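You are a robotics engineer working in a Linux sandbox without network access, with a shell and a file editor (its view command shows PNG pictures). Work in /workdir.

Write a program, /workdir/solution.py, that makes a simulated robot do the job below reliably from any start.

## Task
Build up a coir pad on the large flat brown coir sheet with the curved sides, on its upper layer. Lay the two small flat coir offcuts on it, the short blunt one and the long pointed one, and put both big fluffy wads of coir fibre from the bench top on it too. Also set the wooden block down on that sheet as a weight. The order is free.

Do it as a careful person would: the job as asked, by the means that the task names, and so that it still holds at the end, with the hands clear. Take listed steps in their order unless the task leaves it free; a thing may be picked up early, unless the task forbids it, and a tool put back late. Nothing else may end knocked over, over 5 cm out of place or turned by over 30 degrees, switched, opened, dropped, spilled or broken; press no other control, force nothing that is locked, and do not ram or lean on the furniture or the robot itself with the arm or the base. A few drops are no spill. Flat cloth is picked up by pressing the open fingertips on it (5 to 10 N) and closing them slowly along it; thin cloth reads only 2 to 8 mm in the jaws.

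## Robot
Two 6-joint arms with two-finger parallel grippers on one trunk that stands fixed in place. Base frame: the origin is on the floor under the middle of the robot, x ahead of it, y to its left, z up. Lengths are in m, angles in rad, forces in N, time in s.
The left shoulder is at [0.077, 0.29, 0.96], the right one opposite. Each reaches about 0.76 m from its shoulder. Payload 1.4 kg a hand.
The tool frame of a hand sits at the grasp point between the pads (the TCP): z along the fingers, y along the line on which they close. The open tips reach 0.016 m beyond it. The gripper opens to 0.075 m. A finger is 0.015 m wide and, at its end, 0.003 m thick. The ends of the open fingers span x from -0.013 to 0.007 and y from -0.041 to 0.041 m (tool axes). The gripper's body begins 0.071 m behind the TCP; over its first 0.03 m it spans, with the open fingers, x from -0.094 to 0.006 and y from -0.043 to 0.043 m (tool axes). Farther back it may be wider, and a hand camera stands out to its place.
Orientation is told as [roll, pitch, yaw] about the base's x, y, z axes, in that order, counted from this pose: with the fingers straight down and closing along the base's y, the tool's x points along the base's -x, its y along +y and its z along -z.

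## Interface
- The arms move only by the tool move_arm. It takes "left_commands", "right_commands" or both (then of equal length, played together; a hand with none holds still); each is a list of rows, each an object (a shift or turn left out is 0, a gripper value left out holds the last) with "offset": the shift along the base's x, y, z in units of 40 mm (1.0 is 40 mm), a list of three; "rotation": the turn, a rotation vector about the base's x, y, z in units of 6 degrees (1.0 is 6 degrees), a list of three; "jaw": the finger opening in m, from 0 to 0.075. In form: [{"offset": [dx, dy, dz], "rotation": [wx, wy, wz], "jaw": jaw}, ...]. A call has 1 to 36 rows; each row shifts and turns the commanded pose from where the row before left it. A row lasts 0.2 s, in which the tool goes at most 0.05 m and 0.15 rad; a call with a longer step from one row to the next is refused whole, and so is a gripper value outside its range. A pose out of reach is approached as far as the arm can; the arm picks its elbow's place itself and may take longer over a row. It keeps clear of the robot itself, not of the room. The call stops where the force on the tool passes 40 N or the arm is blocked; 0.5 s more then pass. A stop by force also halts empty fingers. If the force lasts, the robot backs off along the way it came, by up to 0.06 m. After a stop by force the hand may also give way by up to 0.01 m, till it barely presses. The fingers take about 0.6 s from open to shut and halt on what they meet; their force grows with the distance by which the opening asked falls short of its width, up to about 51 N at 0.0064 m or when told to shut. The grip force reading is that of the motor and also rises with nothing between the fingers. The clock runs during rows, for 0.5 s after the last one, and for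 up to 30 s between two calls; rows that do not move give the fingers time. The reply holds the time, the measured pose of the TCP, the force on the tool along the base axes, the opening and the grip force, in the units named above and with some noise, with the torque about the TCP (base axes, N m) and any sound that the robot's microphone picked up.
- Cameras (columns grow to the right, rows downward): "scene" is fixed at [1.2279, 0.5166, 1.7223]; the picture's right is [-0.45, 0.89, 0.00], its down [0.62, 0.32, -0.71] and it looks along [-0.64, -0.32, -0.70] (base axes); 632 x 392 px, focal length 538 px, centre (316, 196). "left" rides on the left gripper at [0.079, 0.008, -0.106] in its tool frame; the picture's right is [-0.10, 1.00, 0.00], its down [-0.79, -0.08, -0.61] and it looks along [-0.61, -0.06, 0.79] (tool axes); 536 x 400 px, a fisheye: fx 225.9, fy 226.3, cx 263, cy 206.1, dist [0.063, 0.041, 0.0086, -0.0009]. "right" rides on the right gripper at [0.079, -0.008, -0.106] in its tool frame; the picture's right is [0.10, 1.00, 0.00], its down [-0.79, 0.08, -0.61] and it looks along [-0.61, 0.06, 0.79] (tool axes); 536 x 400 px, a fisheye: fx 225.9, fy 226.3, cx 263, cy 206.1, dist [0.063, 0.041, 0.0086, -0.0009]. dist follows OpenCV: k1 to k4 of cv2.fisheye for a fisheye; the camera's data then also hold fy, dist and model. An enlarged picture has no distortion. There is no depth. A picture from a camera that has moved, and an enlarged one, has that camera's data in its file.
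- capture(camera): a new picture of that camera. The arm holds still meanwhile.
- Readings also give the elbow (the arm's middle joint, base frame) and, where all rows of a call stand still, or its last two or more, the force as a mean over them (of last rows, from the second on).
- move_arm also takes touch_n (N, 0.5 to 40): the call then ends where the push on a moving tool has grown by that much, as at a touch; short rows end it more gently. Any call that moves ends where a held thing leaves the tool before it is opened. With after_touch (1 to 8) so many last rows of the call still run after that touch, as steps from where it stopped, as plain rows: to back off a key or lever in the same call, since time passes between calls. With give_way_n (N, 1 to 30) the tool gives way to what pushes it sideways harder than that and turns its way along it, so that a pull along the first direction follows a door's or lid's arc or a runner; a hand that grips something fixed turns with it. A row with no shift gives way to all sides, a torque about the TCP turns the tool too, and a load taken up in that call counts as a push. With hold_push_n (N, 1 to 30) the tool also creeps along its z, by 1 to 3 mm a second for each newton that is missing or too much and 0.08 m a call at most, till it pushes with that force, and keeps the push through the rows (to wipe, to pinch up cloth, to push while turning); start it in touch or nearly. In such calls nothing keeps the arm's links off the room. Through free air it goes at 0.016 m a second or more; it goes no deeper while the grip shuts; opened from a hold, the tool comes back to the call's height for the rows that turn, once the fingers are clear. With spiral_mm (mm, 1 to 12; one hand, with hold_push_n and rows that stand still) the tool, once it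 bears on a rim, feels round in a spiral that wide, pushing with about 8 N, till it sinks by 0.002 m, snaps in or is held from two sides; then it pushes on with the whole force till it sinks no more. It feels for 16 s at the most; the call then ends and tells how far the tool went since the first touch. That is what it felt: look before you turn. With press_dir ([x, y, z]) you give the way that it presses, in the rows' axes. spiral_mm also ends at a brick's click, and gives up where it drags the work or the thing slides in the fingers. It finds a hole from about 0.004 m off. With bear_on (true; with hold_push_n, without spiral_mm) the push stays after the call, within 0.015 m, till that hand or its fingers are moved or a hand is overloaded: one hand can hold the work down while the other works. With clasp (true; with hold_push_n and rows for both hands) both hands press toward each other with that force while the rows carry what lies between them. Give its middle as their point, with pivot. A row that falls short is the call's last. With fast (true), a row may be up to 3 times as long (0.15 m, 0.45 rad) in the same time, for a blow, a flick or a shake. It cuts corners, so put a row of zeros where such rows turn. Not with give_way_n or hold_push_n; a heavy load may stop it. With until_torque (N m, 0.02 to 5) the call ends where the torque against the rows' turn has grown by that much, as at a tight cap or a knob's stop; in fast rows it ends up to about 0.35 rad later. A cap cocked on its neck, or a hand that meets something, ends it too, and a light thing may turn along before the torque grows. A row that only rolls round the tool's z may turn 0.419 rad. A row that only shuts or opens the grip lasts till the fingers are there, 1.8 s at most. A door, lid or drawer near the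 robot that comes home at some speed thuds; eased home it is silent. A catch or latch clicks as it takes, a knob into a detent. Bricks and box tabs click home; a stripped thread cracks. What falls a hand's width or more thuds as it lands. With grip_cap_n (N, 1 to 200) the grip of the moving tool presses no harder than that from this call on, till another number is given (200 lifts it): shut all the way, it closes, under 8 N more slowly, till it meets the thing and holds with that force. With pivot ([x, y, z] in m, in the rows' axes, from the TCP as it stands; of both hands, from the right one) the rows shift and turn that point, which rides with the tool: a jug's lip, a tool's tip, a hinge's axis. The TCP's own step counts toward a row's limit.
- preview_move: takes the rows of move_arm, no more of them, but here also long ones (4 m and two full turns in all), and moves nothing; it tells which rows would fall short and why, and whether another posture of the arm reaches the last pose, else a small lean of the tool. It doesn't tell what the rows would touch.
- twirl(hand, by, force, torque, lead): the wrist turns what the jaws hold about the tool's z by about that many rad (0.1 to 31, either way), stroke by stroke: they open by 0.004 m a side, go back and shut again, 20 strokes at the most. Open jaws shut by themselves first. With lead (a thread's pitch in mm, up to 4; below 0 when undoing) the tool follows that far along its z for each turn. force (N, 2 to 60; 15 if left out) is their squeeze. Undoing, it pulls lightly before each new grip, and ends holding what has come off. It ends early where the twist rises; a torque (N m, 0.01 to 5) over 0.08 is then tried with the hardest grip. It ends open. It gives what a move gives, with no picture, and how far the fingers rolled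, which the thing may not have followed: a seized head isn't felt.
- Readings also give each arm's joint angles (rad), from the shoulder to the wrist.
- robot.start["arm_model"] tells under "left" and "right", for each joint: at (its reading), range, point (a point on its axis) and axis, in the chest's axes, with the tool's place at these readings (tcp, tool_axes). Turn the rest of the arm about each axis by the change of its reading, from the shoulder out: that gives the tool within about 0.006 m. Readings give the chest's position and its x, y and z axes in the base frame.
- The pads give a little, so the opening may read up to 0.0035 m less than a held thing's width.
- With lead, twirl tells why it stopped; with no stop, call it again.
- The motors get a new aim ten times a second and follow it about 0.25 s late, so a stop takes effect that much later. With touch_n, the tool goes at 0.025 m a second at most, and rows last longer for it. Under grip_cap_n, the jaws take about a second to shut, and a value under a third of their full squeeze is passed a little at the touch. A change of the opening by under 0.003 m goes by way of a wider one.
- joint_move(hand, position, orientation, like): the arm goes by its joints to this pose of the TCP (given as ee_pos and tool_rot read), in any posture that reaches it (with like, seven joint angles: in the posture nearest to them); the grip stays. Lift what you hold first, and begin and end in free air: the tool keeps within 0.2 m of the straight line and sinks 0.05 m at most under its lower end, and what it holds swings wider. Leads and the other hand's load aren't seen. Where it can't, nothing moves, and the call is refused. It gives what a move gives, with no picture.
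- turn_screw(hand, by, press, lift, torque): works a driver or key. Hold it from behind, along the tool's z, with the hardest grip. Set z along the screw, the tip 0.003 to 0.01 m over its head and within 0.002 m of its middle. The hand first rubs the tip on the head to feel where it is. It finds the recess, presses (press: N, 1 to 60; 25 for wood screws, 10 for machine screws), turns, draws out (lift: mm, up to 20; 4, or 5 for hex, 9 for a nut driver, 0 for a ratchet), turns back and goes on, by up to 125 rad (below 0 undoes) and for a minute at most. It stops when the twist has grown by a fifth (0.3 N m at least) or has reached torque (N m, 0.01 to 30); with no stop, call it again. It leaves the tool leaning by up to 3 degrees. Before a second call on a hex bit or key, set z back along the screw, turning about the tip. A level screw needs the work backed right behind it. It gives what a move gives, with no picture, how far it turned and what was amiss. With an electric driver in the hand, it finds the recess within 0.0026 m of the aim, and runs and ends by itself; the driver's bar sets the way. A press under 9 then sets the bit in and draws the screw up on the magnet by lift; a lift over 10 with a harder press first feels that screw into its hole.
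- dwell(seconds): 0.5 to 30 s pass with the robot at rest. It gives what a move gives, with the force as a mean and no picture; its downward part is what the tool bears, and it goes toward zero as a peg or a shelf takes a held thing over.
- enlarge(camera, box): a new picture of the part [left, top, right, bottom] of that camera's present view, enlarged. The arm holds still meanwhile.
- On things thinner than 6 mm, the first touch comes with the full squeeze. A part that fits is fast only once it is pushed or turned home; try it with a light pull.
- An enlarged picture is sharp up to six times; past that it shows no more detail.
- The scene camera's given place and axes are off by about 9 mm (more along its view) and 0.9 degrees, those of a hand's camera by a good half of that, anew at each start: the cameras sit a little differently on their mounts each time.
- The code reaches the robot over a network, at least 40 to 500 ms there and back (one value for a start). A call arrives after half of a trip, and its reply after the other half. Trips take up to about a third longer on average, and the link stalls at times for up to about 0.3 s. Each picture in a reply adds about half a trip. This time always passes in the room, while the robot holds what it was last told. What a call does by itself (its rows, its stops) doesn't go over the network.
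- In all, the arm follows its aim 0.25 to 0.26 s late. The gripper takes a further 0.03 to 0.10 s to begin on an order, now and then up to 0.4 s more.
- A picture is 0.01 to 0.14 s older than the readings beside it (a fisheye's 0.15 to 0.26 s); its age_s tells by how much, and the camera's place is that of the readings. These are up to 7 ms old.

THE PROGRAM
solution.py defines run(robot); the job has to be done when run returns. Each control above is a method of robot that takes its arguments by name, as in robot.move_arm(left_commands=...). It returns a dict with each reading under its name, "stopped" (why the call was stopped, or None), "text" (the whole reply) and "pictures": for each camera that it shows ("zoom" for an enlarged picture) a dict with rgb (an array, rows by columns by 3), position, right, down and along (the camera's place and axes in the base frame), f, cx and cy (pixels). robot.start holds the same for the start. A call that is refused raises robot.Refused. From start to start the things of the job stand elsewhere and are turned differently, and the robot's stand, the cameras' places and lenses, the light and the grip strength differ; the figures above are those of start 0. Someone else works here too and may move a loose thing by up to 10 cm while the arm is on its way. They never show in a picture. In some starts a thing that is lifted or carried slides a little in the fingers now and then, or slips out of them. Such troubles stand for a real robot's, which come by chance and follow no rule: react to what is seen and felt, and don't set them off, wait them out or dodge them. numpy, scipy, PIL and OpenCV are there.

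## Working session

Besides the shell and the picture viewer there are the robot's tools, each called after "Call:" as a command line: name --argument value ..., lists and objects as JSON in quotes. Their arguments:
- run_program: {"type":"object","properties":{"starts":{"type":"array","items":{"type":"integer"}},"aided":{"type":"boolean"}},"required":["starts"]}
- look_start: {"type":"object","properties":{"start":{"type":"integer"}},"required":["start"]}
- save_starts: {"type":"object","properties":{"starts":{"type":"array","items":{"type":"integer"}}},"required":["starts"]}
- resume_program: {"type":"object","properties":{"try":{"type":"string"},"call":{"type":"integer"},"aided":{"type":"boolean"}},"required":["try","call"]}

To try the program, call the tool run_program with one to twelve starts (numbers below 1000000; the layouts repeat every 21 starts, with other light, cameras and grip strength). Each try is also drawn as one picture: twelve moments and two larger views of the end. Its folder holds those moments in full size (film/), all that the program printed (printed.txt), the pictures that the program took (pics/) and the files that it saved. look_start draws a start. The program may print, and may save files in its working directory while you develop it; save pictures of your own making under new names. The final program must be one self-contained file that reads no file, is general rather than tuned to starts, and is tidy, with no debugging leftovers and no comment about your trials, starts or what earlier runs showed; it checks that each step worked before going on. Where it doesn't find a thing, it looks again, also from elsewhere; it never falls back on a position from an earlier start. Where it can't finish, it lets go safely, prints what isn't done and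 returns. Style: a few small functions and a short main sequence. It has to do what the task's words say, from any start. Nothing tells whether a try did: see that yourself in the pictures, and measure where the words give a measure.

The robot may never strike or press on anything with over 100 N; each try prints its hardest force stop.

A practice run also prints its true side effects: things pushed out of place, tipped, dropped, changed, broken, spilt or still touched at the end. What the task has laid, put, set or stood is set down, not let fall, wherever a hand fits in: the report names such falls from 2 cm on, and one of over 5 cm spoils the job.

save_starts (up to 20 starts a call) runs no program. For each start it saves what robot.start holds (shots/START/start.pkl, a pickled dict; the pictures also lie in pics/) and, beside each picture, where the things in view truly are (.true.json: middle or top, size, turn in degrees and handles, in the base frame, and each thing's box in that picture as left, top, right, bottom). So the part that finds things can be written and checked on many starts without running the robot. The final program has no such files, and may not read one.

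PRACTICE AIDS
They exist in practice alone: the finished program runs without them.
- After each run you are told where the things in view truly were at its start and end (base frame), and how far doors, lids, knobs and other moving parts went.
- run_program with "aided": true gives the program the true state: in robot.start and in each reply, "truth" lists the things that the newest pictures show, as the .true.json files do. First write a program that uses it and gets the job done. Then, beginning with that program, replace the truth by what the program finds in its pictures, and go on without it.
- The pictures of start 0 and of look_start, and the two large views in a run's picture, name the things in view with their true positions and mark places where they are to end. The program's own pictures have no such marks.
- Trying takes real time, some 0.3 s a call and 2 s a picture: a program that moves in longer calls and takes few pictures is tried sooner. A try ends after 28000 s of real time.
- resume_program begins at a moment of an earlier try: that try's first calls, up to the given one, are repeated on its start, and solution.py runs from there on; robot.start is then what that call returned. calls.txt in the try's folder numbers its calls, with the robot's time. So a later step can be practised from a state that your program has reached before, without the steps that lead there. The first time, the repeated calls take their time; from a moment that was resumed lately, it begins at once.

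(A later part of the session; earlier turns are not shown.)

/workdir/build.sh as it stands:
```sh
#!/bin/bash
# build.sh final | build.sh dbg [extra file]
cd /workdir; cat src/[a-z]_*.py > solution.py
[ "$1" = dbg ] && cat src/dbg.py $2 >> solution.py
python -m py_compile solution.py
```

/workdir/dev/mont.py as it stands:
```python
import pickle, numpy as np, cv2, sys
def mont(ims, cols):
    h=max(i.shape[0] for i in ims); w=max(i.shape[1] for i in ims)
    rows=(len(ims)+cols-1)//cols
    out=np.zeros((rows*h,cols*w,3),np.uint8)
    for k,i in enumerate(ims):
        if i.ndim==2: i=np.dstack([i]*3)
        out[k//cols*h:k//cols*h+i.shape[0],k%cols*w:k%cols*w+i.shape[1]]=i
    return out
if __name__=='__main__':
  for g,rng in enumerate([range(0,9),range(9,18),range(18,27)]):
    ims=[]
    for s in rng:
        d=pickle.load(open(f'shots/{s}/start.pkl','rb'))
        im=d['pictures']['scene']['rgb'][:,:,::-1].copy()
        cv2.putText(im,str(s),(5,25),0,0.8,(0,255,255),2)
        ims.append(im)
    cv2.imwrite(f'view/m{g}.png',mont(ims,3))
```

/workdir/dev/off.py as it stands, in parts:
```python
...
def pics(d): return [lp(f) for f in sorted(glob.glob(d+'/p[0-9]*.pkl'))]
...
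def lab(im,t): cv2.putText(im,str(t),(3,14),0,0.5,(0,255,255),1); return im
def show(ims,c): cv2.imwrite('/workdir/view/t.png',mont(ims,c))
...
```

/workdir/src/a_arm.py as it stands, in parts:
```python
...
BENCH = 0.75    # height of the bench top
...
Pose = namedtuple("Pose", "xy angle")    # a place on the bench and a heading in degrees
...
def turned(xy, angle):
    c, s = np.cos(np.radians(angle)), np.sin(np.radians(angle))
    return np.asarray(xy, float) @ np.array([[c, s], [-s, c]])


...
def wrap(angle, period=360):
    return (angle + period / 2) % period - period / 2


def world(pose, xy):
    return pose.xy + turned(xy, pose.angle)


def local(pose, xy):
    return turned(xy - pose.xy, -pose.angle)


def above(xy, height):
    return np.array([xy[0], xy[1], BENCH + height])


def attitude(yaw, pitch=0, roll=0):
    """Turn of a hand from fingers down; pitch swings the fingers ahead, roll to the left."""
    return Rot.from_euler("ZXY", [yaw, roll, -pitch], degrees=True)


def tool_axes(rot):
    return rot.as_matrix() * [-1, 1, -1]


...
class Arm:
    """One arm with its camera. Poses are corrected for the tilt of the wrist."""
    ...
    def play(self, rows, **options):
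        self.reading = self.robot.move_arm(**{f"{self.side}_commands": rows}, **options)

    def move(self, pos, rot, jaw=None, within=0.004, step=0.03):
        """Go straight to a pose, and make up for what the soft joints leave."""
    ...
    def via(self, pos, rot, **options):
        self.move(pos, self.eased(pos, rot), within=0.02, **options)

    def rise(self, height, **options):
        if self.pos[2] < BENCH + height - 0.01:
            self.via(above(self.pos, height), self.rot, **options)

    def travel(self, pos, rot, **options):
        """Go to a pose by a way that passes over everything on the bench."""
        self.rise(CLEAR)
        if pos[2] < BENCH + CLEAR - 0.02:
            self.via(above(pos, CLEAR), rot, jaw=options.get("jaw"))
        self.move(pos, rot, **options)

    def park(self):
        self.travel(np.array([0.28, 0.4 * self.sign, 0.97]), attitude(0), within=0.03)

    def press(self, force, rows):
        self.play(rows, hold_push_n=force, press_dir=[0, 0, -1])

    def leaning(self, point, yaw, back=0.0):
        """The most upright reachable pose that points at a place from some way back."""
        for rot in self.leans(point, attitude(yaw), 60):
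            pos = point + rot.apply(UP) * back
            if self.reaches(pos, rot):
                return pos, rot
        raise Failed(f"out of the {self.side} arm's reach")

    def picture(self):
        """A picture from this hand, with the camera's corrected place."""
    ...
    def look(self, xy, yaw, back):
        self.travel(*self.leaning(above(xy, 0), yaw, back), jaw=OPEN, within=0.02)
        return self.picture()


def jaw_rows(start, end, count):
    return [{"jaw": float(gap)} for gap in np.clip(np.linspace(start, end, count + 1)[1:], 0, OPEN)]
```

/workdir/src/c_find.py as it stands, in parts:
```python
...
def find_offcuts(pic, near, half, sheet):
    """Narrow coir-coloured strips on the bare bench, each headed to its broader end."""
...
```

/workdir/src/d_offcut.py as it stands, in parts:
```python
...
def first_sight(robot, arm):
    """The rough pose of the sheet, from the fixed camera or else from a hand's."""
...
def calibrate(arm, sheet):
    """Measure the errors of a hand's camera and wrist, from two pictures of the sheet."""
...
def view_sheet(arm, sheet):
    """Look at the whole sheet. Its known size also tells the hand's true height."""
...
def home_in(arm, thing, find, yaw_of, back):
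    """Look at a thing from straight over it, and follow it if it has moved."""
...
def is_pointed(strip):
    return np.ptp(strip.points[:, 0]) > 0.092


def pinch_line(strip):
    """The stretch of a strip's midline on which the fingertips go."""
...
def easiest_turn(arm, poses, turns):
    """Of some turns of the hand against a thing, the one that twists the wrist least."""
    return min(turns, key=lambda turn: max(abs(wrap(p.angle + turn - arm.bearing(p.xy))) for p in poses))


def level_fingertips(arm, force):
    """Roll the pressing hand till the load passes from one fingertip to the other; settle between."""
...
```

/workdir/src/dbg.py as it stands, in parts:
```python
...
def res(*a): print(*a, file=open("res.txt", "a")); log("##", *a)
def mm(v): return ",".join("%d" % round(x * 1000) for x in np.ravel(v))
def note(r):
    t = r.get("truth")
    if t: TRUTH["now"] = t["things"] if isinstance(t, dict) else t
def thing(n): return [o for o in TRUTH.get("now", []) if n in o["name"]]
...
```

Call:
run_program --starts '[0,2,9,19,1,4]' --aided true

```text
start 0: the program ran to its end; ended at 102 s after 80 calls; force stops 0; side effects: none; picture: runs/020_start0/film.png
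truly, at the start (base frame, m): narrow coir offcut middle [0.48, -0.25, 0.751], its own corners [[0.438, -0.246, 0.751], [0.45, -0.277, 0.751], [0.518, -0.253, 0.751], [0.514, -0.226, 0.751]], 100% lying open; pale coir ply middle [0.515, -0.029, 0.752], its own corners [[0.346, 0.035, 0.752], [0.349, -0.064, 0.752], [0.682, -0.126, 0.752], [0.687, 0.057, 0.752]], 100% lying open; pointed coir offcut middle [0.367, -0.182, 0.751], its own corners [[0.289, -0.184, 0.751], [0.289, -0.19, 0.751], [0.447, -0.183, 0.751], [0.442, -0.154, 0.751]], 100% lying open; coir wad middle [0.483, 0.163, 0.77]; coir wad middle [0.651, 0.182, 0.763]; wooden pressing block middle [0.641, 0.409, 0.77], turned -167.0 degrees; long coir sheet middle [0.525, -0.029, 0.751], its own corners [[0.326, 0.036, 0.751], [0.328, -0.064, 0.751], [0.722, -0.126, 0.751], [0.729, 0.054, 0.751]], 100% lying open
truly, at the end (base frame, m): narrow coir offcut middle [0.418, -0.039, 0.76], its own corners [[0.383, -0.05, 0.753], [0.406, -0.074, 0.753], [0.445, -0.022, 0.753], [0.423, -0.007, 0.758]], 100% lying open; pale coir ply middle [0.515, -0.029, 0.752], its own corners [[0.346, 0.035, 0.752], [0.349, -0.064, 0.752], [0.682, -0.126, 0.752], [0.687, 0.057, 0.752]], 100% lying open; pointed coir offcut middle [0.511, -0.074, 0.757], its own corners [[0.439, -0.098, 0.753], [0.44, -0.103, 0.753], [0.586, -0.06, 0.753], [0.577, -0.031, 0.753]], 100% lying open; coir wad middle [0.483, 0.163, 0.77]; coir wad middle [0.651, 0.182, 0.763]; wooden pressing block middle [0.641, 0.409, 0.77], turned -167.0 degrees; long coir sheet middle [0.525, -0.029, 0.751], its own corners [[0.326, 0.036, 0.751], [0.328, -0.064, 0.751], [0.722, -0.126, 0.751], [0.729, 0.054, 0.751]], 100% lying open; stapler arm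 middle [0.445, 0.598, 0.788], turned to -0.0 degrees (shut 0.0, open 5.0); black stapler middle [0.445, 0.6, 0.77], turned -82.0 degrees; plywood glue board middle [0.62, 0.585, 0.754], turned -90.0 degrees
truly, parts that move: stapler arm turns from 0 (shut) to 5 (open) degrees: -0 at the start, -0 to -0 on the way, -0 at the end

start 2: the program ran to its end; ended at 149 s after 110 calls; force stops 0; side effects: none; picture: runs/020_start2/film.png
truly, at the start (base frame, m): narrow coir offcut middle [0.38, -0.25, 0.751], its own corners [[0.338, -0.245, 0.751], [0.35, -0.277, 0.751], [0.418, -0.253, 0.751], [0.414, -0.226, 0.751]], 100% lying open; pale coir ply middle [0.415, -0.029, 0.752], its own corners [[0.246, 0.035, 0.752], [0.249, -0.064, 0.752], [0.582, -0.126, 0.752], [0.587, 0.057, 0.752]], 100% lying open; pointed coir offcut middle [0.267, -0.182, 0.751], its own corners [[0.189, -0.184, 0.751], [0.189, -0.19, 0.751], [0.347, -0.183, 0.751], [0.342, -0.154, 0.751]], 100% lying open; coir wad middle [0.383, 0.163, 0.77]; coir wad middle [0.551, 0.182, 0.763]; wooden pressing block middle [0.453, 0.349, 0.77], turned 103.0 degrees; long coir sheet middle [0.425, -0.029, 0.751], its own corners [[0.226, 0.036, 0.751], [0.228, -0.064, 0.751], [0.622, -0.126, 0.751], [0.629, 0.054, 0.751]], 100% lying open
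truly, at the end (base frame, m): narrow coir offcut middle [0.324, -0.028, 0.763], its own corners [[0.295, -0.034, 0.753], [0.319, -0.057, 0.753], [0.349, -0.02, 0.753], [0.332, 0.001, 0.755]], 87% lying open; pale coir ply middle [0.415, -0.029, 0.752], its own corners [[0.246, 0.035, 0.752], [0.249, -0.064, 0.752], [0.582, -0.126, 0.752], [0.587, 0.057, 0.752]], 100% lying open; pointed coir offcut middle [0.408, -0.072, 0.759], its own corners [[0.333, -0.066, 0.753], [0.331, -0.071, 0.753], [0.479, -0.092, 0.753], [0.484, -0.062, 0.753]], 100% lying open; coir wad middle [0.383, 0.163, 0.77]; coir wad middle [0.551, 0.182, 0.763]; wooden pressing block middle [0.453, 0.349, 0.77], turned 103.0 degrees; long coir sheet middle [0.425, -0.029, 0.751], its own corners [[0.226, 0.036, 0.751], [0.228, -0.064, 0.751], [0.622, -0.126, 0.751], [0.629, 0.054, 0.751]], 100% lying open; stapler arm middle [0.345, 0.598, 0.788], turned to -0.0 degrees (shut 0.0, open 5.0); black stapler middle [0.345, 0.6, 0.77], turned -82.0 degrees; plywood glue board middle [0.52, 0.585, 0.754], turned -90.0 degrees; wooden stirring stick middle [0.51, 0.685, 0.753], turned 2.0 degrees
truly, parts that move: stapler arm turns from 0 (shut) to 5 (open) degrees: -0 at the start, -0 to -0 on the way, -0 at the end

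start 9: the program crashed; ended at 66 s after 45 calls; force stops 0; side effects: none; picture: runs/020_start9/film.png
truly, at the start (base frame, m): narrow coir offcut middle [0.43, -0.35, 0.751], its own corners [[0.388, -0.346, 0.751], [0.4, -0.377, 0.751], [0.468, -0.353, 0.751], [0.464, -0.326, 0.751]], 100% lying open; pale coir ply middle [0.465, -0.129, 0.752], its own corners [[0.296, -0.065, 0.752], [0.299, -0.164, 0.752], [0.632, -0.226, 0.752], [0.637, -0.043, 0.752]], 100% lying open; pointed coir offcut middle [0.317, -0.282, 0.751], its own corners [[0.239, -0.284, 0.751], [0.239, -0.29, 0.751], [0.397, -0.283, 0.751], [0.392, -0.254, 0.751]], 100% lying open; coir wad middle [0.433, 0.063, 0.77]; coir wad middle [0.601, 0.082, 0.763]; wooden pressing block middle [0.737, 0.218, 0.77], turned -137.0 degrees; long coir sheet middle [0.475, -0.129, 0.751], its own corners [[0.276, -0.064, 0.751], [0.278, -0.164, 0.751], [0.672, -0.226, 0.751], [0.679, -0.046, 0.751]], 100% lying open
truly, at the end (base frame, m): narrow coir offcut middle [0.43, -0.35, 0.751], its own corners [[0.388, -0.346, 0.751], [0.4, -0.377, 0.751], [0.468, -0.353, 0.751], [0.464, -0.326, 0.751]], 100% lying open; pale coir ply middle [0.465, -0.129, 0.752], its own corners [[0.296, -0.065, 0.752], [0.299, -0.164, 0.752], [0.632, -0.226, 0.752], [0.637, -0.043, 0.752]], 100% lying open; pointed coir offcut middle [0.341, -0.278, 0.751], its own corners [[0.307, -0.348, 0.751], [0.312, -0.351, 0.751], [0.378, -0.208, 0.751], [0.35, -0.199, 0.751]], 100% lying open; coir wad middle [0.433, 0.063, 0.77]; coir wad middle [0.601, 0.082, 0.763]; wooden pressing block middle [0.737, 0.218, 0.77], turned -137.0 degrees; stapler arm middle [0.395, 0.498, 0.788], turned to -0.0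 degrees (shut 0.0, open 5.0); long coir sheet middle [0.475, -0.129, 0.751], its own corners [[0.276, -0.064, 0.751], [0.278, -0.164, 0.751], [0.672, -0.226, 0.751], [0.679, -0.046, 0.751]], 100% lying open; black stapler middle [0.395, 0.5, 0.77], turned -82.0 degrees; plywood glue board middle [0.57, 0.485, 0.754], turned -90.0 degrees; wooden stirring stick middle [0.56, 0.585, 0.753], turned 2.0 degrees; kitchen scale middle [0.48, 0.71, 0.759], turned 90.0 degrees
truly, parts that move: stapler arm turns from 0 (shut) to 5 (open) degrees: -0 at the start, -0 to -0 on the way, -0 at the end
Traceback (most recent call last):
  File "solution.py", line 652, in run
    strip=home_in(arm,strip,lambda pic,xy:find_offcuts(pic,xy,0.16,sheet),lambda s:wrap(s.angle+turn),0.1)
  File "solution.py", line 524, in home_in
    found = find(arm.look(thing.xy, yaw_of(thing), back + extra), thing.xy)
                 ~~~~~~~~^^^^^^^^^^^^^^^^^^^^^^^^^^^^^^^^^^^^^^^
  File "solution.py", line 186, in look
    self.travel(*self.leaning(above(xy, 0), yaw, back), jaw=OPEN, within=0.02)
                 ~~~~~~~~~~~~^^^^^^^^^^^^^^^^^^^^^^^^^
  File "solution.py", line 172, in leaning
    raise Failed(f"out of the {self.side} arm's reach")
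<run_path>.Failed: out of the right arm's reach

start 19: the program ran to its end; ended at 112 s after 81 calls; force stops 0; side effects: none; picture: runs/020_start19/film.png
truly, at the start (base frame, m): narrow coir offcut middle [0.48, -0.3, 0.751], its own corners [[0.438, -0.296, 0.751], [0.45, -0.327, 0.751], [0.518, -0.303, 0.751], [0.514, -0.276, 0.751]], 100% lying open; pale coir ply middle [0.515, -0.079, 0.752], its own corners [[0.346, -0.015, 0.752], [0.349, -0.114, 0.752], [0.682, -0.176, 0.752], [0.687, 0.007, 0.752]], 100% lying open; pointed coir offcut middle [0.367, -0.232, 0.751], its own corners [[0.289, -0.234, 0.751], [0.289, -0.24, 0.751], [0.447, -0.233, 0.751], [0.442, -0.204, 0.751]], 100% lying open; coir wad middle [0.483, 0.113, 0.77]; coir wad middle [0.651, 0.132, 0.763]; wooden pressing block middle [0.558, 0.373, 0.77], turned 89.0 degrees; long coir sheet middle [0.525, -0.079, 0.751], its own corners [[0.326, -0.014, 0.751], [0.328, -0.114, 0.751], [0.722, -0.176, 0.751], [0.729, 0.004, 0.751]], 100% lying open; stapler arm middle [0.445, 0.548, 0.788], turned to -0.0 degrees (shut 0.0, open 5.0); black stapler middle [0.445, 0.55, 0.77], turned -82.0 degrees
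truly, at the end (base frame, m): narrow coir offcut middle [0.431, -0.081, 0.763], its own corners [[0.401, -0.086, 0.753], [0.425, -0.109, 0.753], [0.456, -0.074, 0.753], [0.44, -0.053, 0.755]], 85% lying open; pale coir ply middle [0.515, -0.079, 0.752], its own corners [[0.346, -0.015, 0.752], [0.349, -0.114, 0.752], [0.682, -0.176, 0.752], [0.687, 0.007, 0.752]], 100% lying open; pointed coir offcut middle [0.507, -0.118, 0.769], its own corners [[0.44, -0.103, 0.753], [0.438, -0.108, 0.753], [0.553, -0.144, 0.753], [0.569, -0.118, 0.753]], 100% lying open; coir wad middle [0.483, 0.113, 0.77]; coir wad middle [0.651, 0.132, 0.763]; wooden pressing block middle [0.558, 0.373, 0.77], turned 89.0 degrees; long coir sheet middle [0.525, -0.079, 0.751], its own corners [[0.326, -0.014, 0.751], [0.328, -0.114, 0.751], [0.722, -0.176, 0.751], [0.729, 0.004, 0.751]], 100% lying open; stapler arm middle [0.445, 0.548, 0.788], turned to -0.0 degrees (shut 0.0, open 5.0); black stapler middle [0.445, 0.55, 0.77], turned -82.0 degrees; sponge middle [0.8, -0.163, 0.766]; plywood glue board middle [0.62, 0.535, 0.754], turned -90.0 degrees
truly, parts that move: stapler arm turns from 0 (shut) to 5 (open) degrees: -0 at the start, -0 to -0 on the way, -0 at the end

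start 1: the program crashed; ended at 52 s after 48 calls; force stops 0; side effects: none; picture: runs/020_start1/film.png
truly, at the start (base frame, m): narrow coir offcut middle [0.43, -0.3, 0.751], its own corners [[0.388, -0.296, 0.751], [0.4, -0.327, 0.751], [0.468, -0.303, 0.751], [0.464, -0.276, 0.751]], 100% lying open; pale coir ply middle [0.465, -0.079, 0.752], its own corners [[0.296, -0.015, 0.752], [0.299, -0.114, 0.752], [0.632, -0.176, 0.752], [0.637, 0.007, 0.752]], 100% lying open; pointed coir offcut middle [0.317, -0.232, 0.751], its own corners [[0.239, -0.234, 0.751], [0.239, -0.24, 0.751], [0.397, -0.233, 0.751], [0.392, -0.204, 0.751]], 100% lying open; coir wad middle [0.433, 0.113, 0.77]; coir wad middle [0.601, 0.132, 0.763]; wooden pressing block middle [0.53, 0.337, 0.77], turned 116.0 degrees; long coir sheet middle [0.475, -0.079, 0.751], its own corners [[0.276, -0.014, 0.751], [0.278, -0.114, 0.751], [0.672, -0.176, 0.751], [0.679, 0.004, 0.751]], 100% lying open
truly, at the end (base frame, m): narrow coir offcut middle [0.43, -0.3, 0.751], its own corners [[0.388, -0.296, 0.751], [0.4, -0.327, 0.751], [0.468, -0.303, 0.751], [0.464, -0.276, 0.751]], 100% lying open; pale coir ply middle [0.465, -0.079, 0.752], its own corners [[0.296, -0.015, 0.752], [0.299, -0.114, 0.752], [0.632, -0.176, 0.752], [0.637, 0.007, 0.752]], 100% lying open; pointed coir offcut middle [0.341, -0.23, 0.751], its own corners [[0.291, -0.29, 0.751], [0.295, -0.294, 0.751], [0.395, -0.172, 0.751], [0.37, -0.156, 0.751]], 100% lying open; coir wad middle [0.433, 0.113, 0.77]; coir wad middle [0.601, 0.132, 0.763]; wooden pressing block middle [0.53, 0.337, 0.77], turned 116.0 degrees; long coir sheet middle [0.475, -0.079, 0.751], its own corners [[0.276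, -0.014, 0.751], [0.278, -0.114, 0.751], [0.672, -0.176, 0.751], [0.679, 0.004, 0.751]], 100% lying open; stapler arm middle [0.395, 0.548, 0.788], turned to -0.0 degrees (shut 0.0, open 5.0); black stapler middle [0.395, 0.55, 0.77], turned -82.0 degrees; plywood glue board middle [0.57, 0.535, 0.754], turned -90.0 degrees; wooden stirring stick middle [0.56, 0.635, 0.753], turned 2.0 degrees
truly, parts that move: stapler arm turns from 0 (shut) to 5 (open) degrees: -0 at the start, -0 to -0 on the way, -0 at the end
Traceback (most recent call last):
  File "solution.py", line 652, in run
    strip=home_in(arm,strip,lambda pic,xy:find_offcuts(pic,xy,0.16,sheet),lambda s:wrap(s.angle+turn),0.1)
  File "solution.py", line 524, in home_in
    found = find(arm.look(thing.xy, yaw_of(thing), back + extra), thing.xy)
                 ~~~~~~~~^^^^^^^^^^^^^^^^^^^^^^^^^^^^^^^^^^^^^^^
  File "solution.py", line 186, in look
    self.travel(*self.leaning(above(xy, 0), yaw, back), jaw=OPEN, within=0.02)
                 ~~~~~~~~~~~~^^^^^^^^^^^^^^^^^^^^^^^^^
  File "solution.py", line 172, in leaning
    raise Failed(f"out of the {self.side} arm's reach")
<run_path>.Failed: out of the right arm's reach

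start 4: the program ran to its end; ended at 141 s after 107 calls; force stops 0; side effects: none; picture: runs/020_start4/film.png
truly, at the start (base frame, m): narrow coir offcut middle [0.38, -0.25, 0.751], its own corners [[0.338, -0.246, 0.751], [0.35, -0.277, 0.751], [0.418, -0.253, 0.751], [0.414, -0.226, 0.751]], 100% lying open; pale coir ply middle [0.415, -0.029, 0.752], its own corners [[0.246, 0.035, 0.752], [0.249, -0.064, 0.752], [0.582, -0.126, 0.752], [0.587, 0.057, 0.752]], 100% lying open; pointed coir offcut middle [0.267, -0.182, 0.751], its own corners [[0.189, -0.184, 0.751], [0.189, -0.19, 0.751], [0.347, -0.183, 0.751], [0.342, -0.154, 0.751]], 100% lying open; coir wad middle [0.383, 0.163, 0.77]; coir wad middle [0.551, 0.182, 0.763]; wooden pressing block middle [0.405, 0.329, 0.77], turned -95.0 degrees; long coir sheet middle [0.425, -0.029, 0.751], its own corners [[0.226, 0.036, 0.751], [0.228, -0.064, 0.751], [0.622, -0.126, 0.751], [0.629, 0.054, 0.751]], 100% lying open
truly, at the end (base frame, m): narrow coir offcut middle [0.331, -0.018, 0.762], its own corners [[0.301, -0.034, 0.753], [0.329, -0.05, 0.761], [0.362, -0.007, 0.753], [0.347, 0.016, 0.753]], 100% lying open; pale coir ply middle [0.415, -0.029, 0.752], its own corners [[0.246, 0.035, 0.752], [0.249, -0.064, 0.752], [0.582, -0.126, 0.752], [0.587, 0.057, 0.752]], 100% lying open; pointed coir offcut middle [0.389, -0.072, 0.762], its own corners [[0.323, -0.046, 0.753], [0.321, -0.051, 0.753], [0.438, -0.097, 0.753], [0.445, -0.068, 0.753]], 100% lying open; coir wad middle [0.383, 0.163, 0.77]; coir wad middle [0.551, 0.182, 0.763]; wooden pressing block middle [0.405, 0.329, 0.77], turned -95.0 degrees; long coir sheet middle [0.425, -0.029, 0.751], its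 own corners [[0.226, 0.036, 0.751], [0.228, -0.064, 0.751], [0.622, -0.126, 0.751], [0.629, 0.054, 0.751]], 100% lying open; stapler arm middle [0.345, 0.598, 0.788], turned to -0.0 degrees (shut 0.0, open 5.0); black stapler middle [0.345, 0.6, 0.77], turned -82.0 degrees; plywood glue board middle [0.52, 0.585, 0.754], turned -90.0 degrees; wooden stirring stick middle [0.51, 0.685, 0.753], turned 2.0 degrees
truly, parts that move: stapler arm turns from 0 (shut) to 5 (open) degrees: -0 at the start, -0 to -0 on the way, -0 at the end
```

```bash
cd /workdir; cat runs/020_*/res.txt
```

```text
cal -11,2,4 [-1.1 -3.4  2.7] -1 0,-5 0.7
poin 104 25 0 64 | at 3,-4 | g47 h2 c-5,-2 | g31 h1 c-9,-8 | g15 h6 c-14,-17 | g1 h7 c-14,-25 | at 5,-11 | 0.0014 OK
   end -4,-45,5 0.769 1.0 ply 0,0,0
narr -73 25 4 62 | at -2,7 | g46 h2 c2,1 | g31 h5 c5,0 | g19 h13 c6,3 | g2 h13 c7,2 | at 1,12 | 0.0021 OK
   end -97,-10,8 0.776 1.0 ply 0,0,0
cal -2,0,5 [-1.1 -1.3 -2.5] -2 0,1 -0.9
poin 103 25 0 64 | at 1,-4 | g47 h2 c-4,-4 | g30 h2 c-10,-10 | g19 h2 c-12,-17 | g0 h2 c-4,-30 | at 3,-13 | 0.0 miss
cal 0,2,-2 [ 0.9 -2.9 -1.8] 1 6,0 1.2
poin 105 12 3 75 | at -4,-4 | g55 h7 c-2,-3 | g36 h7 c-4,-5 | g18 h19 c-6,-12 | g4 h20 c-7,-16 | at -4,-7 | 0.0024 OK
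   end -8,-39,17 0.796 1.0 ply 0,0,0
narr -72 0 4 62 | at -5,3 | g45 h1 c-1,4 | g29 h21 c0,5 | g14 h25 c-1,7 | g3 h25 c0,9 | at -6,9 | 0.0031 OK
   end -84,-2,11 0.781 0.85 ply 0,0,0
cal -5,-4,4 [-3.7 -2.  -0.5] 0 -1,-5 -1.0
poin 103 25 0 64 | at 2,-4 | g47 h2 c-5,-3 | g32 h2 c-7,-7 | g14 h8 c-9,-14 | g2 h10 c-10,-20 | at 6,-10 | 0.0015 OK
   end -7,-43,7 0.775 1.0 ply 0,0,0
narr -75 25 4 63 | at -3,2 | g46 h2 c2,1 | g30 h2 c4,3 | g19 h2 c4,12 | g0 h2 c11,26 | at 0,6 | 0.0 miss
narr 100 0 0 62 | at -2,-5 | g50 h2 c-1,-4 | g31 h23 c-1,-5 | g19 h25 c-2,-7 | g3 h25 c-2,-10 | at -4,-11 | 0.0029 OK
   end -91,1,11 0.781 0.87 ply 0,0,0
cal 0,2,-3 [ 1.5  1.9 -1.5] -3 -2,8 -0.9
poin 103 25 4 64 | at -2,-7 | g47 h5 c2,-5 | g31 h21 c2,-8 | g14 h25 c4,-13 | g3 h26 c6,-16 | at 2,-8 | 0.0031 OK
   end -26,-43,10 0.785 1.0 ply 0,0,0
narr 105 0 0 61 | at -3,-6 | g44 h1 c-2,-1 | g34 h1 c-5,-2 | g14 h1 c-6,-6 | g0 h2 c-13,-22 | at -5,-10 | 0.0 miss
narr 87 12 3 59 | at -2,-2 | g43 h2 c2,-5 | g31 h3 c3,-8 | g18 h11 c3,-11 | g3 h12 c3,-12 | at -1,-9 | 0.0026 OK
   end -84,11,10 0.777 1.0 ply 0,0,0
cal -1,-1,-1 [ 0.9 -1.6  0.5] -1 -1,0 -0.7
poin 104 12 3 75 | at -3,-3 | g56 h2 c-6,-6 | g38 h4 c-10,-11 | g19 h2 c-16,-17 | g0 h2 c-3,-29 | at -6,-12 | 0.0 miss
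```

```bash
cd /workdir; tail -n 12 runs/01[4567]_*/res.txt | cut -c1-120 | grep -v '^$'
```

```text
==> runs/014_start0/res.txt <==
poin roll -4.4 0.0 16,8,0
narr roll -4.0 0.0 -14,5,0
==> runs/014_start11/res.txt <==
poin roll -3.1 0.0 19,-25,0
narr roll -2.9 0.0 -3,12,0
==> runs/014_start2/res.txt <==
poin roll -3.4 0.0026 -6,9,12
  -> -72,-82,8 0.781 1.0
narr roll -1.9 0.0 1,-1,0
==> runs/016_start0/res.txt <==
poin level -4.0 0.0 0.0 11,0,0
narr level -3.9 0.0 0.0 -11,8,0
==> runs/016_start11/res.txt <==
poin level -2.2 0.0 0.0 12,-7,0
narr level -2.1 0.0 0.0 -2,8,0
==> runs/016_start2/res.txt <==
poin level -2.6 0.0 0.0 -5,-28,0
narr level -1.4 0.0 0.0 6,-2,0
==> runs/017_start0/res.txt <==
narr 0.06 7 16 0 0 level -3.6 -2.4  0.0038 0.0038 0.0038 -7,0,7 OK
0.777
poin 0.075 7 16 0 0 level -3.6 -3.3 stop 0.0168 0.0 0.0 505,-424,-749 
poin 0.075 12 16 0 0 level -1.4 -0.2  0.0 0.0 0.0 0,0,0 
poin 0.075 4 16 0 0 level -13.9 -11.9  0.0 0.0 0.0 0,0,0 
poin 0.075 7 32 0 0 level -21.2 -17.2 stop 0.0 0.0 0.0 0,0,0 
poin 0.075 18 16 0 0 level -22.0 -12.7  0.0522 0.0 0.0 0,0,0 
poin 0.05 7 16 90 0 level -9.0 -7.5  0.0 0.0 0.0 0,0,0 
==> runs/017_start11/res.txt <==
narr 0.06 7 16 0 0 level -2.3 -1.5  0.0029 0.0029 0.0029 -12,1,10 OK
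0.777
poin 0.075 7 16 0 0 level -2.3 -2.0  0.0027 0.0027 0.0027 5,1,11 OK
0.788
==> runs/017_start2/res.txt <==
narr 0.06 7 16 0 0 level -1.4 0.2  0.0029 0.0029 0.0029 -13,-3,8 OK
0.778
poin 0.075 7 16 0 0 level -2.5 -1.6  0.0015 0.0015 0.0014 4,-54,9 OK
0.757
```

```bash
cd /workdir/dev; cat > cu.py <<'E'
from off import *
ims=[]
for d in sys.argv[2:]:
  for p in pics('../runs/'+d):
    if 'pinch' in p['who']:
        im=cv2.resize(p['rgb'][120:250,165:375,::-1],None,fx=1.6,fy=1.6,interpolation=cv2.INTER_CUBIC)
        ims.append(lab(np.ascontiguousarray(im),p['file'][-16:-4]))
show(ims,int(sys.argv[1]))
E
python cu.py 3 020_start9 020_start1 020_start0 020_start4
```

```text
(no output)
```

View /workdir/view/t.png

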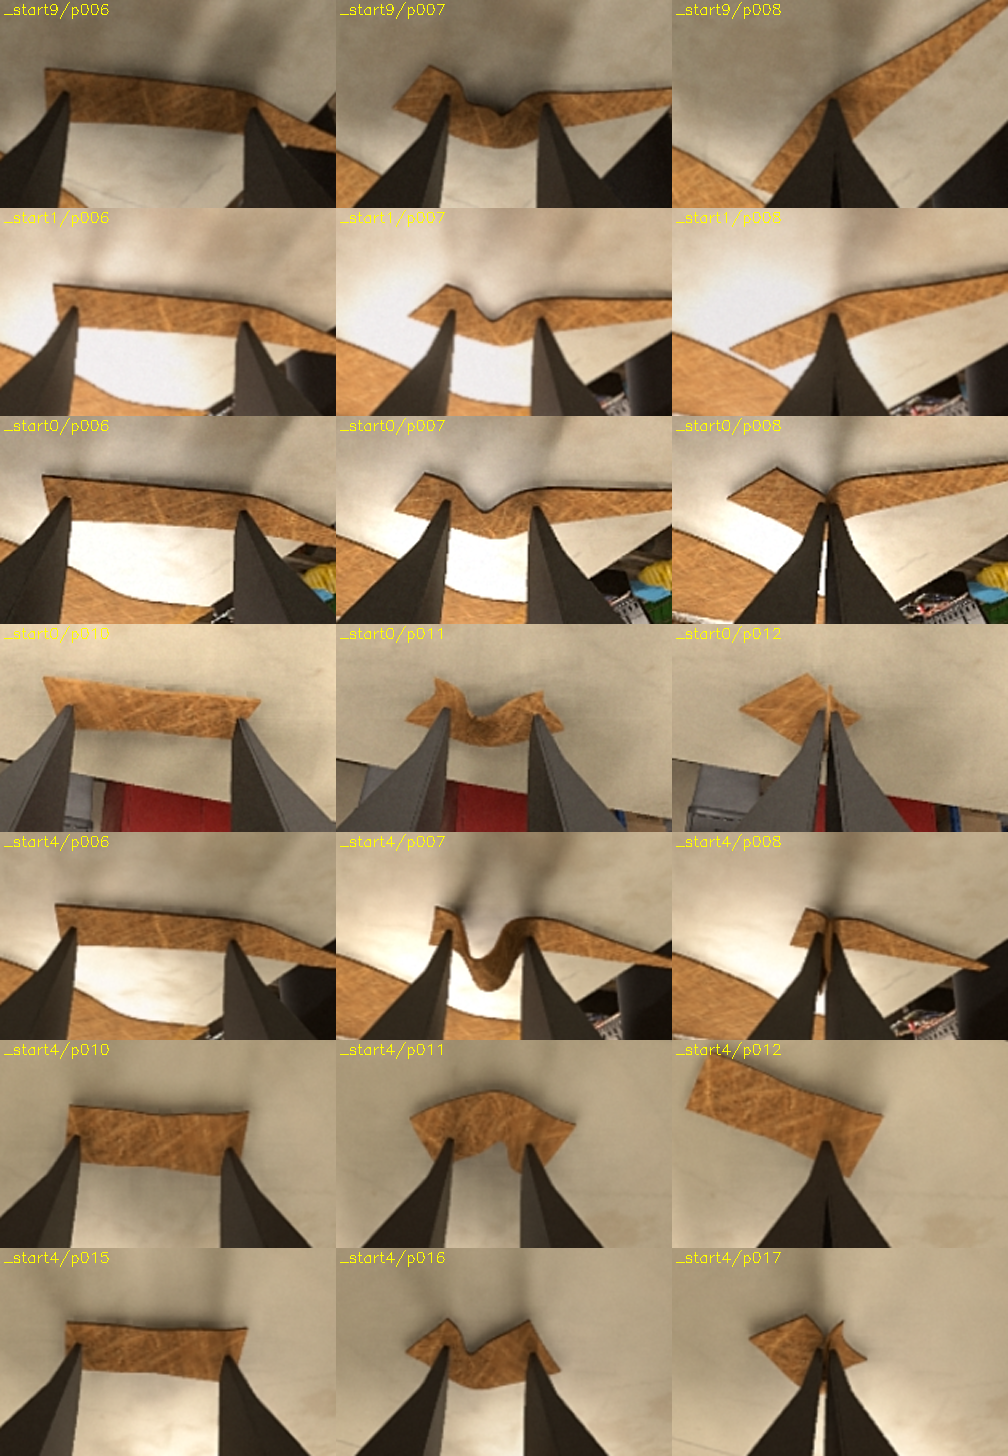

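```bash
cd /workdir; tail -n 32 runs/016_start0/solution.py | cut -c1-200; echo ======; tail -n 28 runs/014_start0/solution.py | cut -c1-200; for r in 005_start0 006_start0 007_start0 008_start0; do echo == $r; grep -n -i -E "offcut|narrow|pointed" runs/$r/solution.py | head -3 | cut -c1-160; done
```

```text
    L=[]
    for i in range(14):
        a.rows(h,[{'rotation':list(-ax*0.6/6)}]*2,'level',**P)
        L.append([roll(),ax@a.last[h+'_moment']])
        if len(L)>2 and min(L[-1][1],L[-2][1])>np.median([l[1] for l in L[:-2]])+0.28: break
    L=np.array(L); lo=np.median(L[:-2,1]); mid=(lo+L[-1,1])/2
    k=np.flatnonzero(L[:,1]<mid)[-1]; level=np.interp(mid,L[k:k+2,1],L[k:k+2,0])
    for j in [gap0,gap0]+list(np.linspace(gap0,0,9)[1:]):
        a.rows(h,[{'rotation':list(ax*(level-roll())/6)},{'jaw':float(j)},{}],'close',**P)
        a.p('   roll %.1f m %.2f'%(roll(),ax@a.last[h+'_moment']),mm(np.array(a.thing(name)[0]['centre'])-o['centre']),a.thing(name)[0]['top_z'])
    a.rows(h,[{'jaw':0}]*2,'shut')
    gap=a.last[h+'_finger_gap']
    a.to(h,g+[0,0,0.05],ori(ang-90),tol=0.01)
    o2=a.thing(name)[0]
    print(name[:4],'level %.1f'%level,gap,a.last[h+'_finger_gap'],mm(np.array(o2['centre'])-o['centre']),file=open('res.txt','a'))
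    a.cap(h)
    if gap<0.001:
        a.rows(h,[{'jaw':0.075}]*2); return
    P=np.array(a.thing('ply')[0]['centre'])
    d=P+dest
    R=ori(-75,0,0)
    a.to(h,d+[0,0,0.05],R); a.cap(h); a.p(a.thing(name)[0]); a.to(h,d+[0,0,0.02],R)
    a.rows(h,[{'jaw':float(j)} for j in np.linspace(0.0,0.075,7)[1:]],'open')
    a.to(h,d+[0,0,0.09],R,tol=1); a.cap(h)
    o2=a.thing(name)[0]
    print('  ->',mm(np.array(o2['centre'])-P),o2['top_z'],o2['lies_open'],file=open('res.txt','a'))
def run(robot):
    a=A(robot)
    a.jm('left',[0.3,0.35,0.97])
    pinch(a,'pointed',0.05,7,[-0.01,-0.05,0])
    pinch(a,'narrow',0.045,7,[-0.09,0.01,0])
    a.save()
======
    a.rows(h,[{}]*12,'press',hold_push_n=push,press_dir=[0,0,-1])
    w=list(R.apply([-0.35/6,0,0]))
    a.rows(h,[{'rotation':w}]*36,'level',hold_push_n=push,press_dir=[0,0,-1],until_torque=tq)
    a.p(a.last['text'][:400])
    roll=a.rot(h).as_euler('ZXY',degrees=True)[1]
    a.rows(h,[{'jaw':float(j)} for j in np.linspace(0.05,0,13)[1:]],'close',hold_push_n=push,press_dir=[0,0,-1])
    a.rows(h,[{'jaw':0}]*2,'shut')
    gap=a.last[h+'_finger_gap']
    a.to(h,g+[0,0,0.05],ori(ang-90),tol=0.01)
    o2=a.thing(name)[0]
    print(name[:4],'roll %.1f'%roll,gap,mm(np.array(o2['centre'])-o['centre']),file=open('res.txt','a'))
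    a.cap(h)
    if gap<0.001:
        a.rows(h,[{'jaw':0.075}]*2); return
    P=np.array(a.thing('ply')[0]['centre'])
    d=P+dest
    R=ori(-60,0,0)
    a.to(h,d+[0,0,0.05],R); a.to(h,d+[0,0,0.02],R)
    a.rows(h,[{'jaw':float(j)} for j in np.linspace(0.0,0.075,7)[1:]],'open')
    a.to(h,d+[0,0,0.09],R,tol=1); a.cap(h)
    o2=a.thing(name)[0]
    print('  ->',mm(np.array(o2['centre'])-P),o2['top_z'],o2['lies_open'],file=open('res.txt','a'))
def run(robot):
    a=A(robot)
    a.jm('left',[0.3,0.35,0.97])
    pinch(a,'pointed',0.15,7,[-0.02,-0.04,0])
    pinch(a,'narrow',0.15,7,[-0.09,0.02,0])
    a.save()
== 005_start0
33:    o=a.thing('narrow')[0]; ply=a.thing('ply')[0]; po=a.thing('pointed')[0]
49:    a.cap(h); print(a.thing('narrow'))
51:    a.cap(h); a.cap('scene'); print(a.thing('narrow'))
== 006_start0
44:    c=np.array(a.thing('narrow')[0]['centre']); g=np.array(a.thing('ply')[0]['centre']); yaw=np.radians(17-90)
== 007_start0
66:    c=np.array(a.thing('narrow')[0]['centre'])
70:        trial(a,'narrow',t,g,p,D)
== 008_start0
```

```bash
cd /workdir; sed -n 44,75p runs/007_start0/solution.py | cut -c1-220; grep -E "^(narr|trial|RES)" runs/007_start0/printed.txt | head -20 | cut -c1-200; ls runs | tail -12 | tr '\n' ' '
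```

```text
    h='right'
    o=a.thing(name)[0]; q=np.array(o['own_corners']); ax=q[2]+q[3]-q[0]-q[1]; c=q.mean(0); c[2]=0.751
    yaw=np.arctan2(ax[1],ax[0])-np.pi/2
    R=D.inv()*Rot.from_euler('z',yaw)*Rot.from_euler('x',tilt,degrees=True)
    a.p('TRIAL',tilt,gap,push,desc(o))
    a.jm(h,c+[0,0,0.06],R)
    a.go(h,c+[-0.002,0,0.025],R,jaw=gap)
    e=(a.rot(h)*R.inv()).inv()
    a.go(h,c+[-0.002,0,0.018],e*R,jaw=gap)
    a.rows(h,[{}]*8,'press',hold_push_n=push)
    n=int(gap/0.004)
    a.rows(h,[{'jaw':j} for j in np.linspace(gap,0,n+1)[1:]],'close',hold_push_n=push)
    a.cap(h); a.p(desc(a.thing(name)[0]))
    a.by(h,[0,0,0.07],6)
    print(tilt,gap,push,'->',a.last[h+'_finger_gap'],desc(a.thing(name)[0]))
    a.jm(h,c+[0,0,0.04],R)
    a.go(h,c+[0,0,0.017],R)
    a.rows(h,[{'jaw':j} for j in np.linspace(0.008,0.04,6)],'open')
    a.by(h,[0,0,0.06],4)
    print('    after',desc(a.thing(name)[0]))
def run(robot):
    a=A(robot); h='right'
    c=np.array(a.thing('narrow')[0]['centre'])
    a.go(h,c+[0,0,0.12],np.radians(-73))
    D=Rot.from_rotvec([-0.27,-3.26,2.07],degrees=True)
    for t,g,p in [(0,0.05,7),(1,0.05,7),(-1,0.05,7),(2,0.05,7),(-2,0.05,7),(0,0.03,7),(2,0.03,7),(-2,0.03,7),(0,0.06,9)]:
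        trial(a,'narrow',t,g,p,D)
020_start19 020_start2 020_start4 020_start9 c18_start1 c18_start19 c18_start22 c18_start26 c18_start33 c18_start4 c18_start7 c18_start9 
```

```bash
cd /workdir; cat > dev/x3.py <<'E'
def pinch3(arm,xy,yaw,opening,pitch,push,name,steps=4,n=4):
    rot=attitude(yaw,pitch,3)
    tip=tool_axes(rot)@[0.002,0,0.016]
    arm.travel(above(xy,0.045)-tip,rot,jaw=opening,within=0.02)
    arm.move(above(xy,0.014)-tip,rot,within=0.002)
    arm.press(7,[{}]*10)
    level_fingertips(arm,7)
    arm.picture(); out=[]
    c0=np.array(thing(name)[0]['centre'])
    hand=Pose(xy,yaw)
    at=lambda:mm(local(hand,(arm.pos+tool_axes(arm.rot)@[0.002,0,0.016])[:2]))
    out.append('at '+at())
    rows=jaw_rows(opening,0,steps*n)
    for i in range(steps):
        arm.press(push,rows[n*i:n*i+n]); o=thing(name)[0]
        out.append('g%s h%s c%s%s'%(mm(arm.gap),mm(o['top_z']-BENCH),mm(turned(np.array(o['centre'])[:2]-c0[:2],-yaw)),'!' if arm.reading['stopped'] else ''))
        if i in(steps-2,steps-1): arm.picture()
    arm.play([{'jaw':0}]*2); out.append('at '+at())
    arm.rise(0.06,step=0.015)
    res(name[:4],round(yaw),pitch,push,mm(opening),'|',' | '.join(out),'|',arm.gap,'OK' if arm.gap>0.001 else 'miss')
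    return arm.gap>0.001
def run(robot):
    note(robot.start)
    L,arm=Arm(robot,'left'),Arm(robot,'right')
    L.park()
    sheet=first_sight(robot,arm); calibrate(arm,sheet); sheet,_=view_sheet(arm,sheet)
    P=np.array(thing('ply')[0]['centre'])
    strips=find_offcuts(arm.look(sheet.xy+[-0.07,-0.19],90,0.22),sheet.xy+[0,-0.2],0.3,sheet)
    k=int(robot.start['left_ee_pos'][0]*1e4)
    CONF=[(0,7,0.05),(25,7,0.05),(0,3,0.05)]
    for n,strip in enumerate(sorted(strips,key=is_pointed,reverse=True)):
        name='pointed' if is_pointed(strip) else 'narrow'
        place=Pose(world(sheet,[0.01,-0.05]),-15) if is_pointed(strip) else Pose(world(sheet,[-0.09,0.0]),wrap(pinch_line(strip).angle+25))
        for t in range(3):
            k+=1; pitch,push,op=CONF[k%len(CONF)]
            strip=home_in(arm,strip,lambda pic,xy:find_offcuts(pic,xy,0.16,sheet),lambda s:wrap(s.angle,180),0.1)
            line=pinch_line(strip); turn=easiest_turn(arm,[line,place],(0,180))
            if pinch3(arm,line.xy,wrap(line.angle+turn),op,pitch,push,name): break
        else: continue
        pos,rot=arm.leaning(above(place.xy,0.08),wrap(place.angle+turn))
        arm.rise(0.08); arm.via(pos,rot); arm.move(above(place.xy,0.03),rot,step=0.015)
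        arm.play(jaw_rows(arm.gap,0.045,6)); arm.rise(0.09)
        o=thing(name)[0]; res('   end',mm(np.array(o['centre'])-P),o['top_z'],o['lies_open'],'ply',mm(np.array(thing('ply')[0]['centre'])-P))
E
./build.sh dbg dev/x3.py
```

```text
(no output)
```

Call:
run_program --starts '[2,9,1]' --aided true

```text
start 2: the program crashed; ended at 44 s after 38 calls; force stops 0; side effects: none; picture: runs/021_start2/film.png
truly, at the start (base frame, m): narrow coir offcut middle [0.38, -0.25, 0.751], its own corners [[0.338, -0.245, 0.751], [0.35, -0.277, 0.751], [0.418, -0.253, 0.751], [0.414, -0.226, 0.751]], 100% lying open; pale coir ply middle [0.415, -0.029, 0.752], its own corners [[0.246, 0.035, 0.752], [0.249, -0.064, 0.752], [0.582, -0.126, 0.752], [0.587, 0.057, 0.752]], 100% lying open; pointed coir offcut middle [0.267, -0.182, 0.751], its own corners [[0.189, -0.184, 0.751], [0.189, -0.19, 0.751], [0.347, -0.183, 0.751], [0.342, -0.154, 0.751]], 100% lying open; coir wad middle [0.383, 0.163, 0.77]; coir wad middle [0.551, 0.182, 0.763]; wooden pressing block middle [0.453, 0.349, 0.77], turned 103.0 degrees; long coir sheet middle [0.425, -0.029, 0.751], its own corners [[0.226, 0.036, 0.751], [0.228, -0.064, 0.751], [0.622, -0.126, 0.751], [0.629, 0.054, 0.751]], 100% lying open
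truly, at the end (base frame, m): narrow coir offcut middle [0.38, -0.25, 0.751], its own corners [[0.338, -0.245, 0.751], [0.35, -0.277, 0.751], [0.418, -0.253, 0.751], [0.414, -0.226, 0.751]], 100% lying open; pale coir ply middle [0.415, -0.029, 0.752], its own corners [[0.246, 0.035, 0.752], [0.249, -0.064, 0.752], [0.582, -0.126, 0.752], [0.587, 0.057, 0.752]], 100% lying open; pointed coir offcut middle [0.267, -0.182, 0.751], its own corners [[0.189, -0.184, 0.751], [0.189, -0.19, 0.751], [0.347, -0.183, 0.751], [0.342, -0.154, 0.751]], 100% lying open; coir wad middle [0.383, 0.163, 0.77]; coir wad middle [0.551, 0.182, 0.763]; wooden pressing block middle [0.453, 0.349, 0.77], turned 103.0 degrees; long coir sheet middle [0.425, -0.029, 0.751], its own corners [[0.226, 0.036, 0.751], [0.228, -0.064, 0.751], [0.622, -0.126, 0.751], [0.629, 0.054, 0.751]], 100% lying open; stapler arm middle [0.345, 0.598, 0.788], turned to -0.0 degrees (shut 0.0, open 5.0); black stapler middle [0.345, 0.6, 0.77], turned -82.0 degrees; plywood glue board middle [0.52, 0.585, 0.754], turned -90.0 degrees; wooden stirring stick middle [0.51, 0.685, 0.753], turned 2.0 degrees
truly, parts that move: stapler arm turns from 0 (shut) to 5 (open) degrees: -0 at the start, -0 to -0 on the way, -0 at the end
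Traceback (most recent call last):
  File "solution.py", line 652, in run
    if pinch3(arm,line.xy,wrap(line.angle+turn),op,pitch,push,name): break
       ~~~~~~^^^^^^^^^^^^^^^^^^^^^^^^^^^^^^^^^^^^^^^^^^^^^^^^^^^^^^
  File "solution.py", line 621, in pinch3
    level_fingertips(arm,7)
    ~~~~~~~~~~~~~~~~^^^^^^^
  File "solution.py", line 565, in level_fingertips
    raise Failed("the fingertips did not both come to bear")
<run_path>.Failed: the fingertips did not both come to bear

start 9: the program ran to its end; ended at 114 s after 85 calls; force stops 0; side effects: none; picture: runs/021_start9/film.png
truly, at the start (base frame, m): narrow coir offcut middle [0.43, -0.35, 0.751], its own corners [[0.388, -0.346, 0.751], [0.4, -0.377, 0.751], [0.468, -0.353, 0.751], [0.464, -0.326, 0.751]], 100% lying open; pale coir ply middle [0.465, -0.129, 0.752], its own corners [[0.296, -0.065, 0.752], [0.299, -0.164, 0.752], [0.632, -0.226, 0.752], [0.637, -0.043, 0.752]], 100% lying open; pointed coir offcut middle [0.317, -0.282, 0.751], its own corners [[0.239, -0.284, 0.751], [0.239, -0.29, 0.751], [0.397, -0.283, 0.751], [0.392, -0.254, 0.751]], 100% lying open; coir wad middle [0.433, 0.063, 0.77]; coir wad middle [0.601, 0.082, 0.763]; wooden pressing block middle [0.737, 0.218, 0.77], turned -137.0 degrees; long coir sheet middle [0.475, -0.129, 0.751], its own corners [[0.276, -0.064, 0.751], [0.278, -0.164, 0.751], [0.672, -0.226, 0.751], [0.679, -0.046, 0.751]], 100% lying open
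truly, at the end (base frame, m): narrow coir offcut middle [0.372, -0.13, 0.763], its own corners [[0.336, -0.135, 0.776], [0.346, -0.156, 0.753], [0.401, -0.124, 0.768], [0.399, -0.102, 0.765]], 87% lying open; pale coir ply middle [0.465, -0.129, 0.752], its own corners [[0.296, -0.065, 0.752], [0.299, -0.164, 0.752], [0.632, -0.226, 0.752], [0.637, -0.043, 0.752]], 100% lying open; pointed coir offcut middle [0.442, -0.182, 0.762], its own corners [[0.37, -0.187, 0.753], [0.37, -0.193, 0.753], [0.505, -0.19, 0.753], [0.509, -0.16, 0.753]], 100% lying open; coir wad middle [0.433, 0.063, 0.77]; coir wad middle [0.601, 0.082, 0.763]; wooden pressing block middle [0.737, 0.218, 0.77], turned -137.0 degrees; long coir sheet middle [0.475, -0.129, 0.751], its own corners [[0.276, -0.064, 0.751], [0.278, -0.164, 0.751], [0.672, -0.226, 0.751], [0.679, -0.046, 0.751]], 100% lying open; stapler arm middle [0.395, 0.498, 0.788], turned to -0.0 degrees (shut 0.0, open 5.0); black stapler middle [0.395, 0.5, 0.77], turned -82.0 degrees; plywood glue board middle [0.57, 0.485, 0.754], turned -90.0 degrees; wooden stirring stick middle [0.56, 0.585, 0.753], turned 2.0 degrees; kitchen scale middle [0.48, 0.71, 0.759], turned 90.0 degrees
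truly, parts that move: stapler arm turns from 0 (shut) to 5 (open) degrees: -0 at the start, -0 to -0 on the way, -0 at the end

start 1: the program crashed; ended at 33 s after 33 calls; force stops 0; side effects: none; picture: runs/021_start1/film.png
truly, at the start (base frame, m): narrow coir offcut middle [0.43, -0.3, 0.751], its own corners [[0.388, -0.296, 0.751], [0.4, -0.327, 0.751], [0.468, -0.303, 0.751], [0.464, -0.276, 0.751]], 100% lying open; pale coir ply middle [0.465, -0.079, 0.752], its own corners [[0.296, -0.015, 0.752], [0.299, -0.114, 0.752], [0.632, -0.176, 0.752], [0.637, 0.007, 0.752]], 100% lying open; pointed coir offcut middle [0.317, -0.232, 0.751], its own corners [[0.239, -0.234, 0.751], [0.239, -0.24, 0.751], [0.397, -0.233, 0.751], [0.392, -0.204, 0.751]], 100% lying open; coir wad middle [0.433, 0.113, 0.77]; coir wad middle [0.601, 0.132, 0.763]; wooden pressing block middle [0.53, 0.337, 0.77], turned 116.0 degrees; long coir sheet middle [0.475, -0.079, 0.751], its own corners [[0.276, -0.014, 0.751], [0.278, -0.114, 0.751], [0.672, -0.176, 0.751], [0.679, 0.004, 0.751]], 100% lying open
truly, at the end (base frame, m): narrow coir offcut middle [0.43, -0.3, 0.751], its own corners [[0.388, -0.296, 0.751], [0.4, -0.327, 0.751], [0.468, -0.303, 0.751], [0.464, -0.276, 0.751]], 100% lying open; pale coir ply middle [0.465, -0.079, 0.752], its own corners [[0.296, -0.015, 0.752], [0.299, -0.114, 0.752], [0.632, -0.176, 0.752], [0.637, 0.007, 0.752]], 100% lying open; pointed coir offcut middle [0.317, -0.232, 0.751], its own corners [[0.239, -0.234, 0.751], [0.239, -0.24, 0.751], [0.397, -0.233, 0.751], [0.392, -0.204, 0.751]], 100% lying open; coir wad middle [0.433, 0.113, 0.77]; coir wad middle [0.601, 0.132, 0.763]; wooden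 pressing block middle [0.53, 0.337, 0.77], turned 116.0 degrees; long coir sheet middle [0.475, -0.079, 0.751], its own corners [[0.276, -0.014, 0.751], [0.278, -0.114, 0.751], [0.672, -0.176, 0.751], [0.679, 0.004, 0.751]], 100% lying open; stapler arm middle [0.395, 0.548, 0.788], turned to -0.0 degrees (shut 0.0, open 5.0); black stapler middle [0.395, 0.55, 0.77], turned -82.0 degrees; plywood glue board middle [0.57, 0.535, 0.754], turned -90.0 degrees; wooden stirring stick middle [0.56, 0.635, 0.753], turned 2.0 degrees
truly, parts that move: stapler arm turns from 0 (shut) to 5 (open) degrees: -0 at the start, -0 to -0 on the way, -0 at the end
Traceback (most recent call last):
  File "solution.py", line 650, in run
    strip=home_in(arm,strip,lambda pic,xy:find_offcuts(pic,xy,0.16,sheet),lambda s:wrap(s.angle,180),0.1)
  File "solution.py", line 529, in home_in
    raise Failed("lost from sight")
<run_path>.Failed: lost from sight
```

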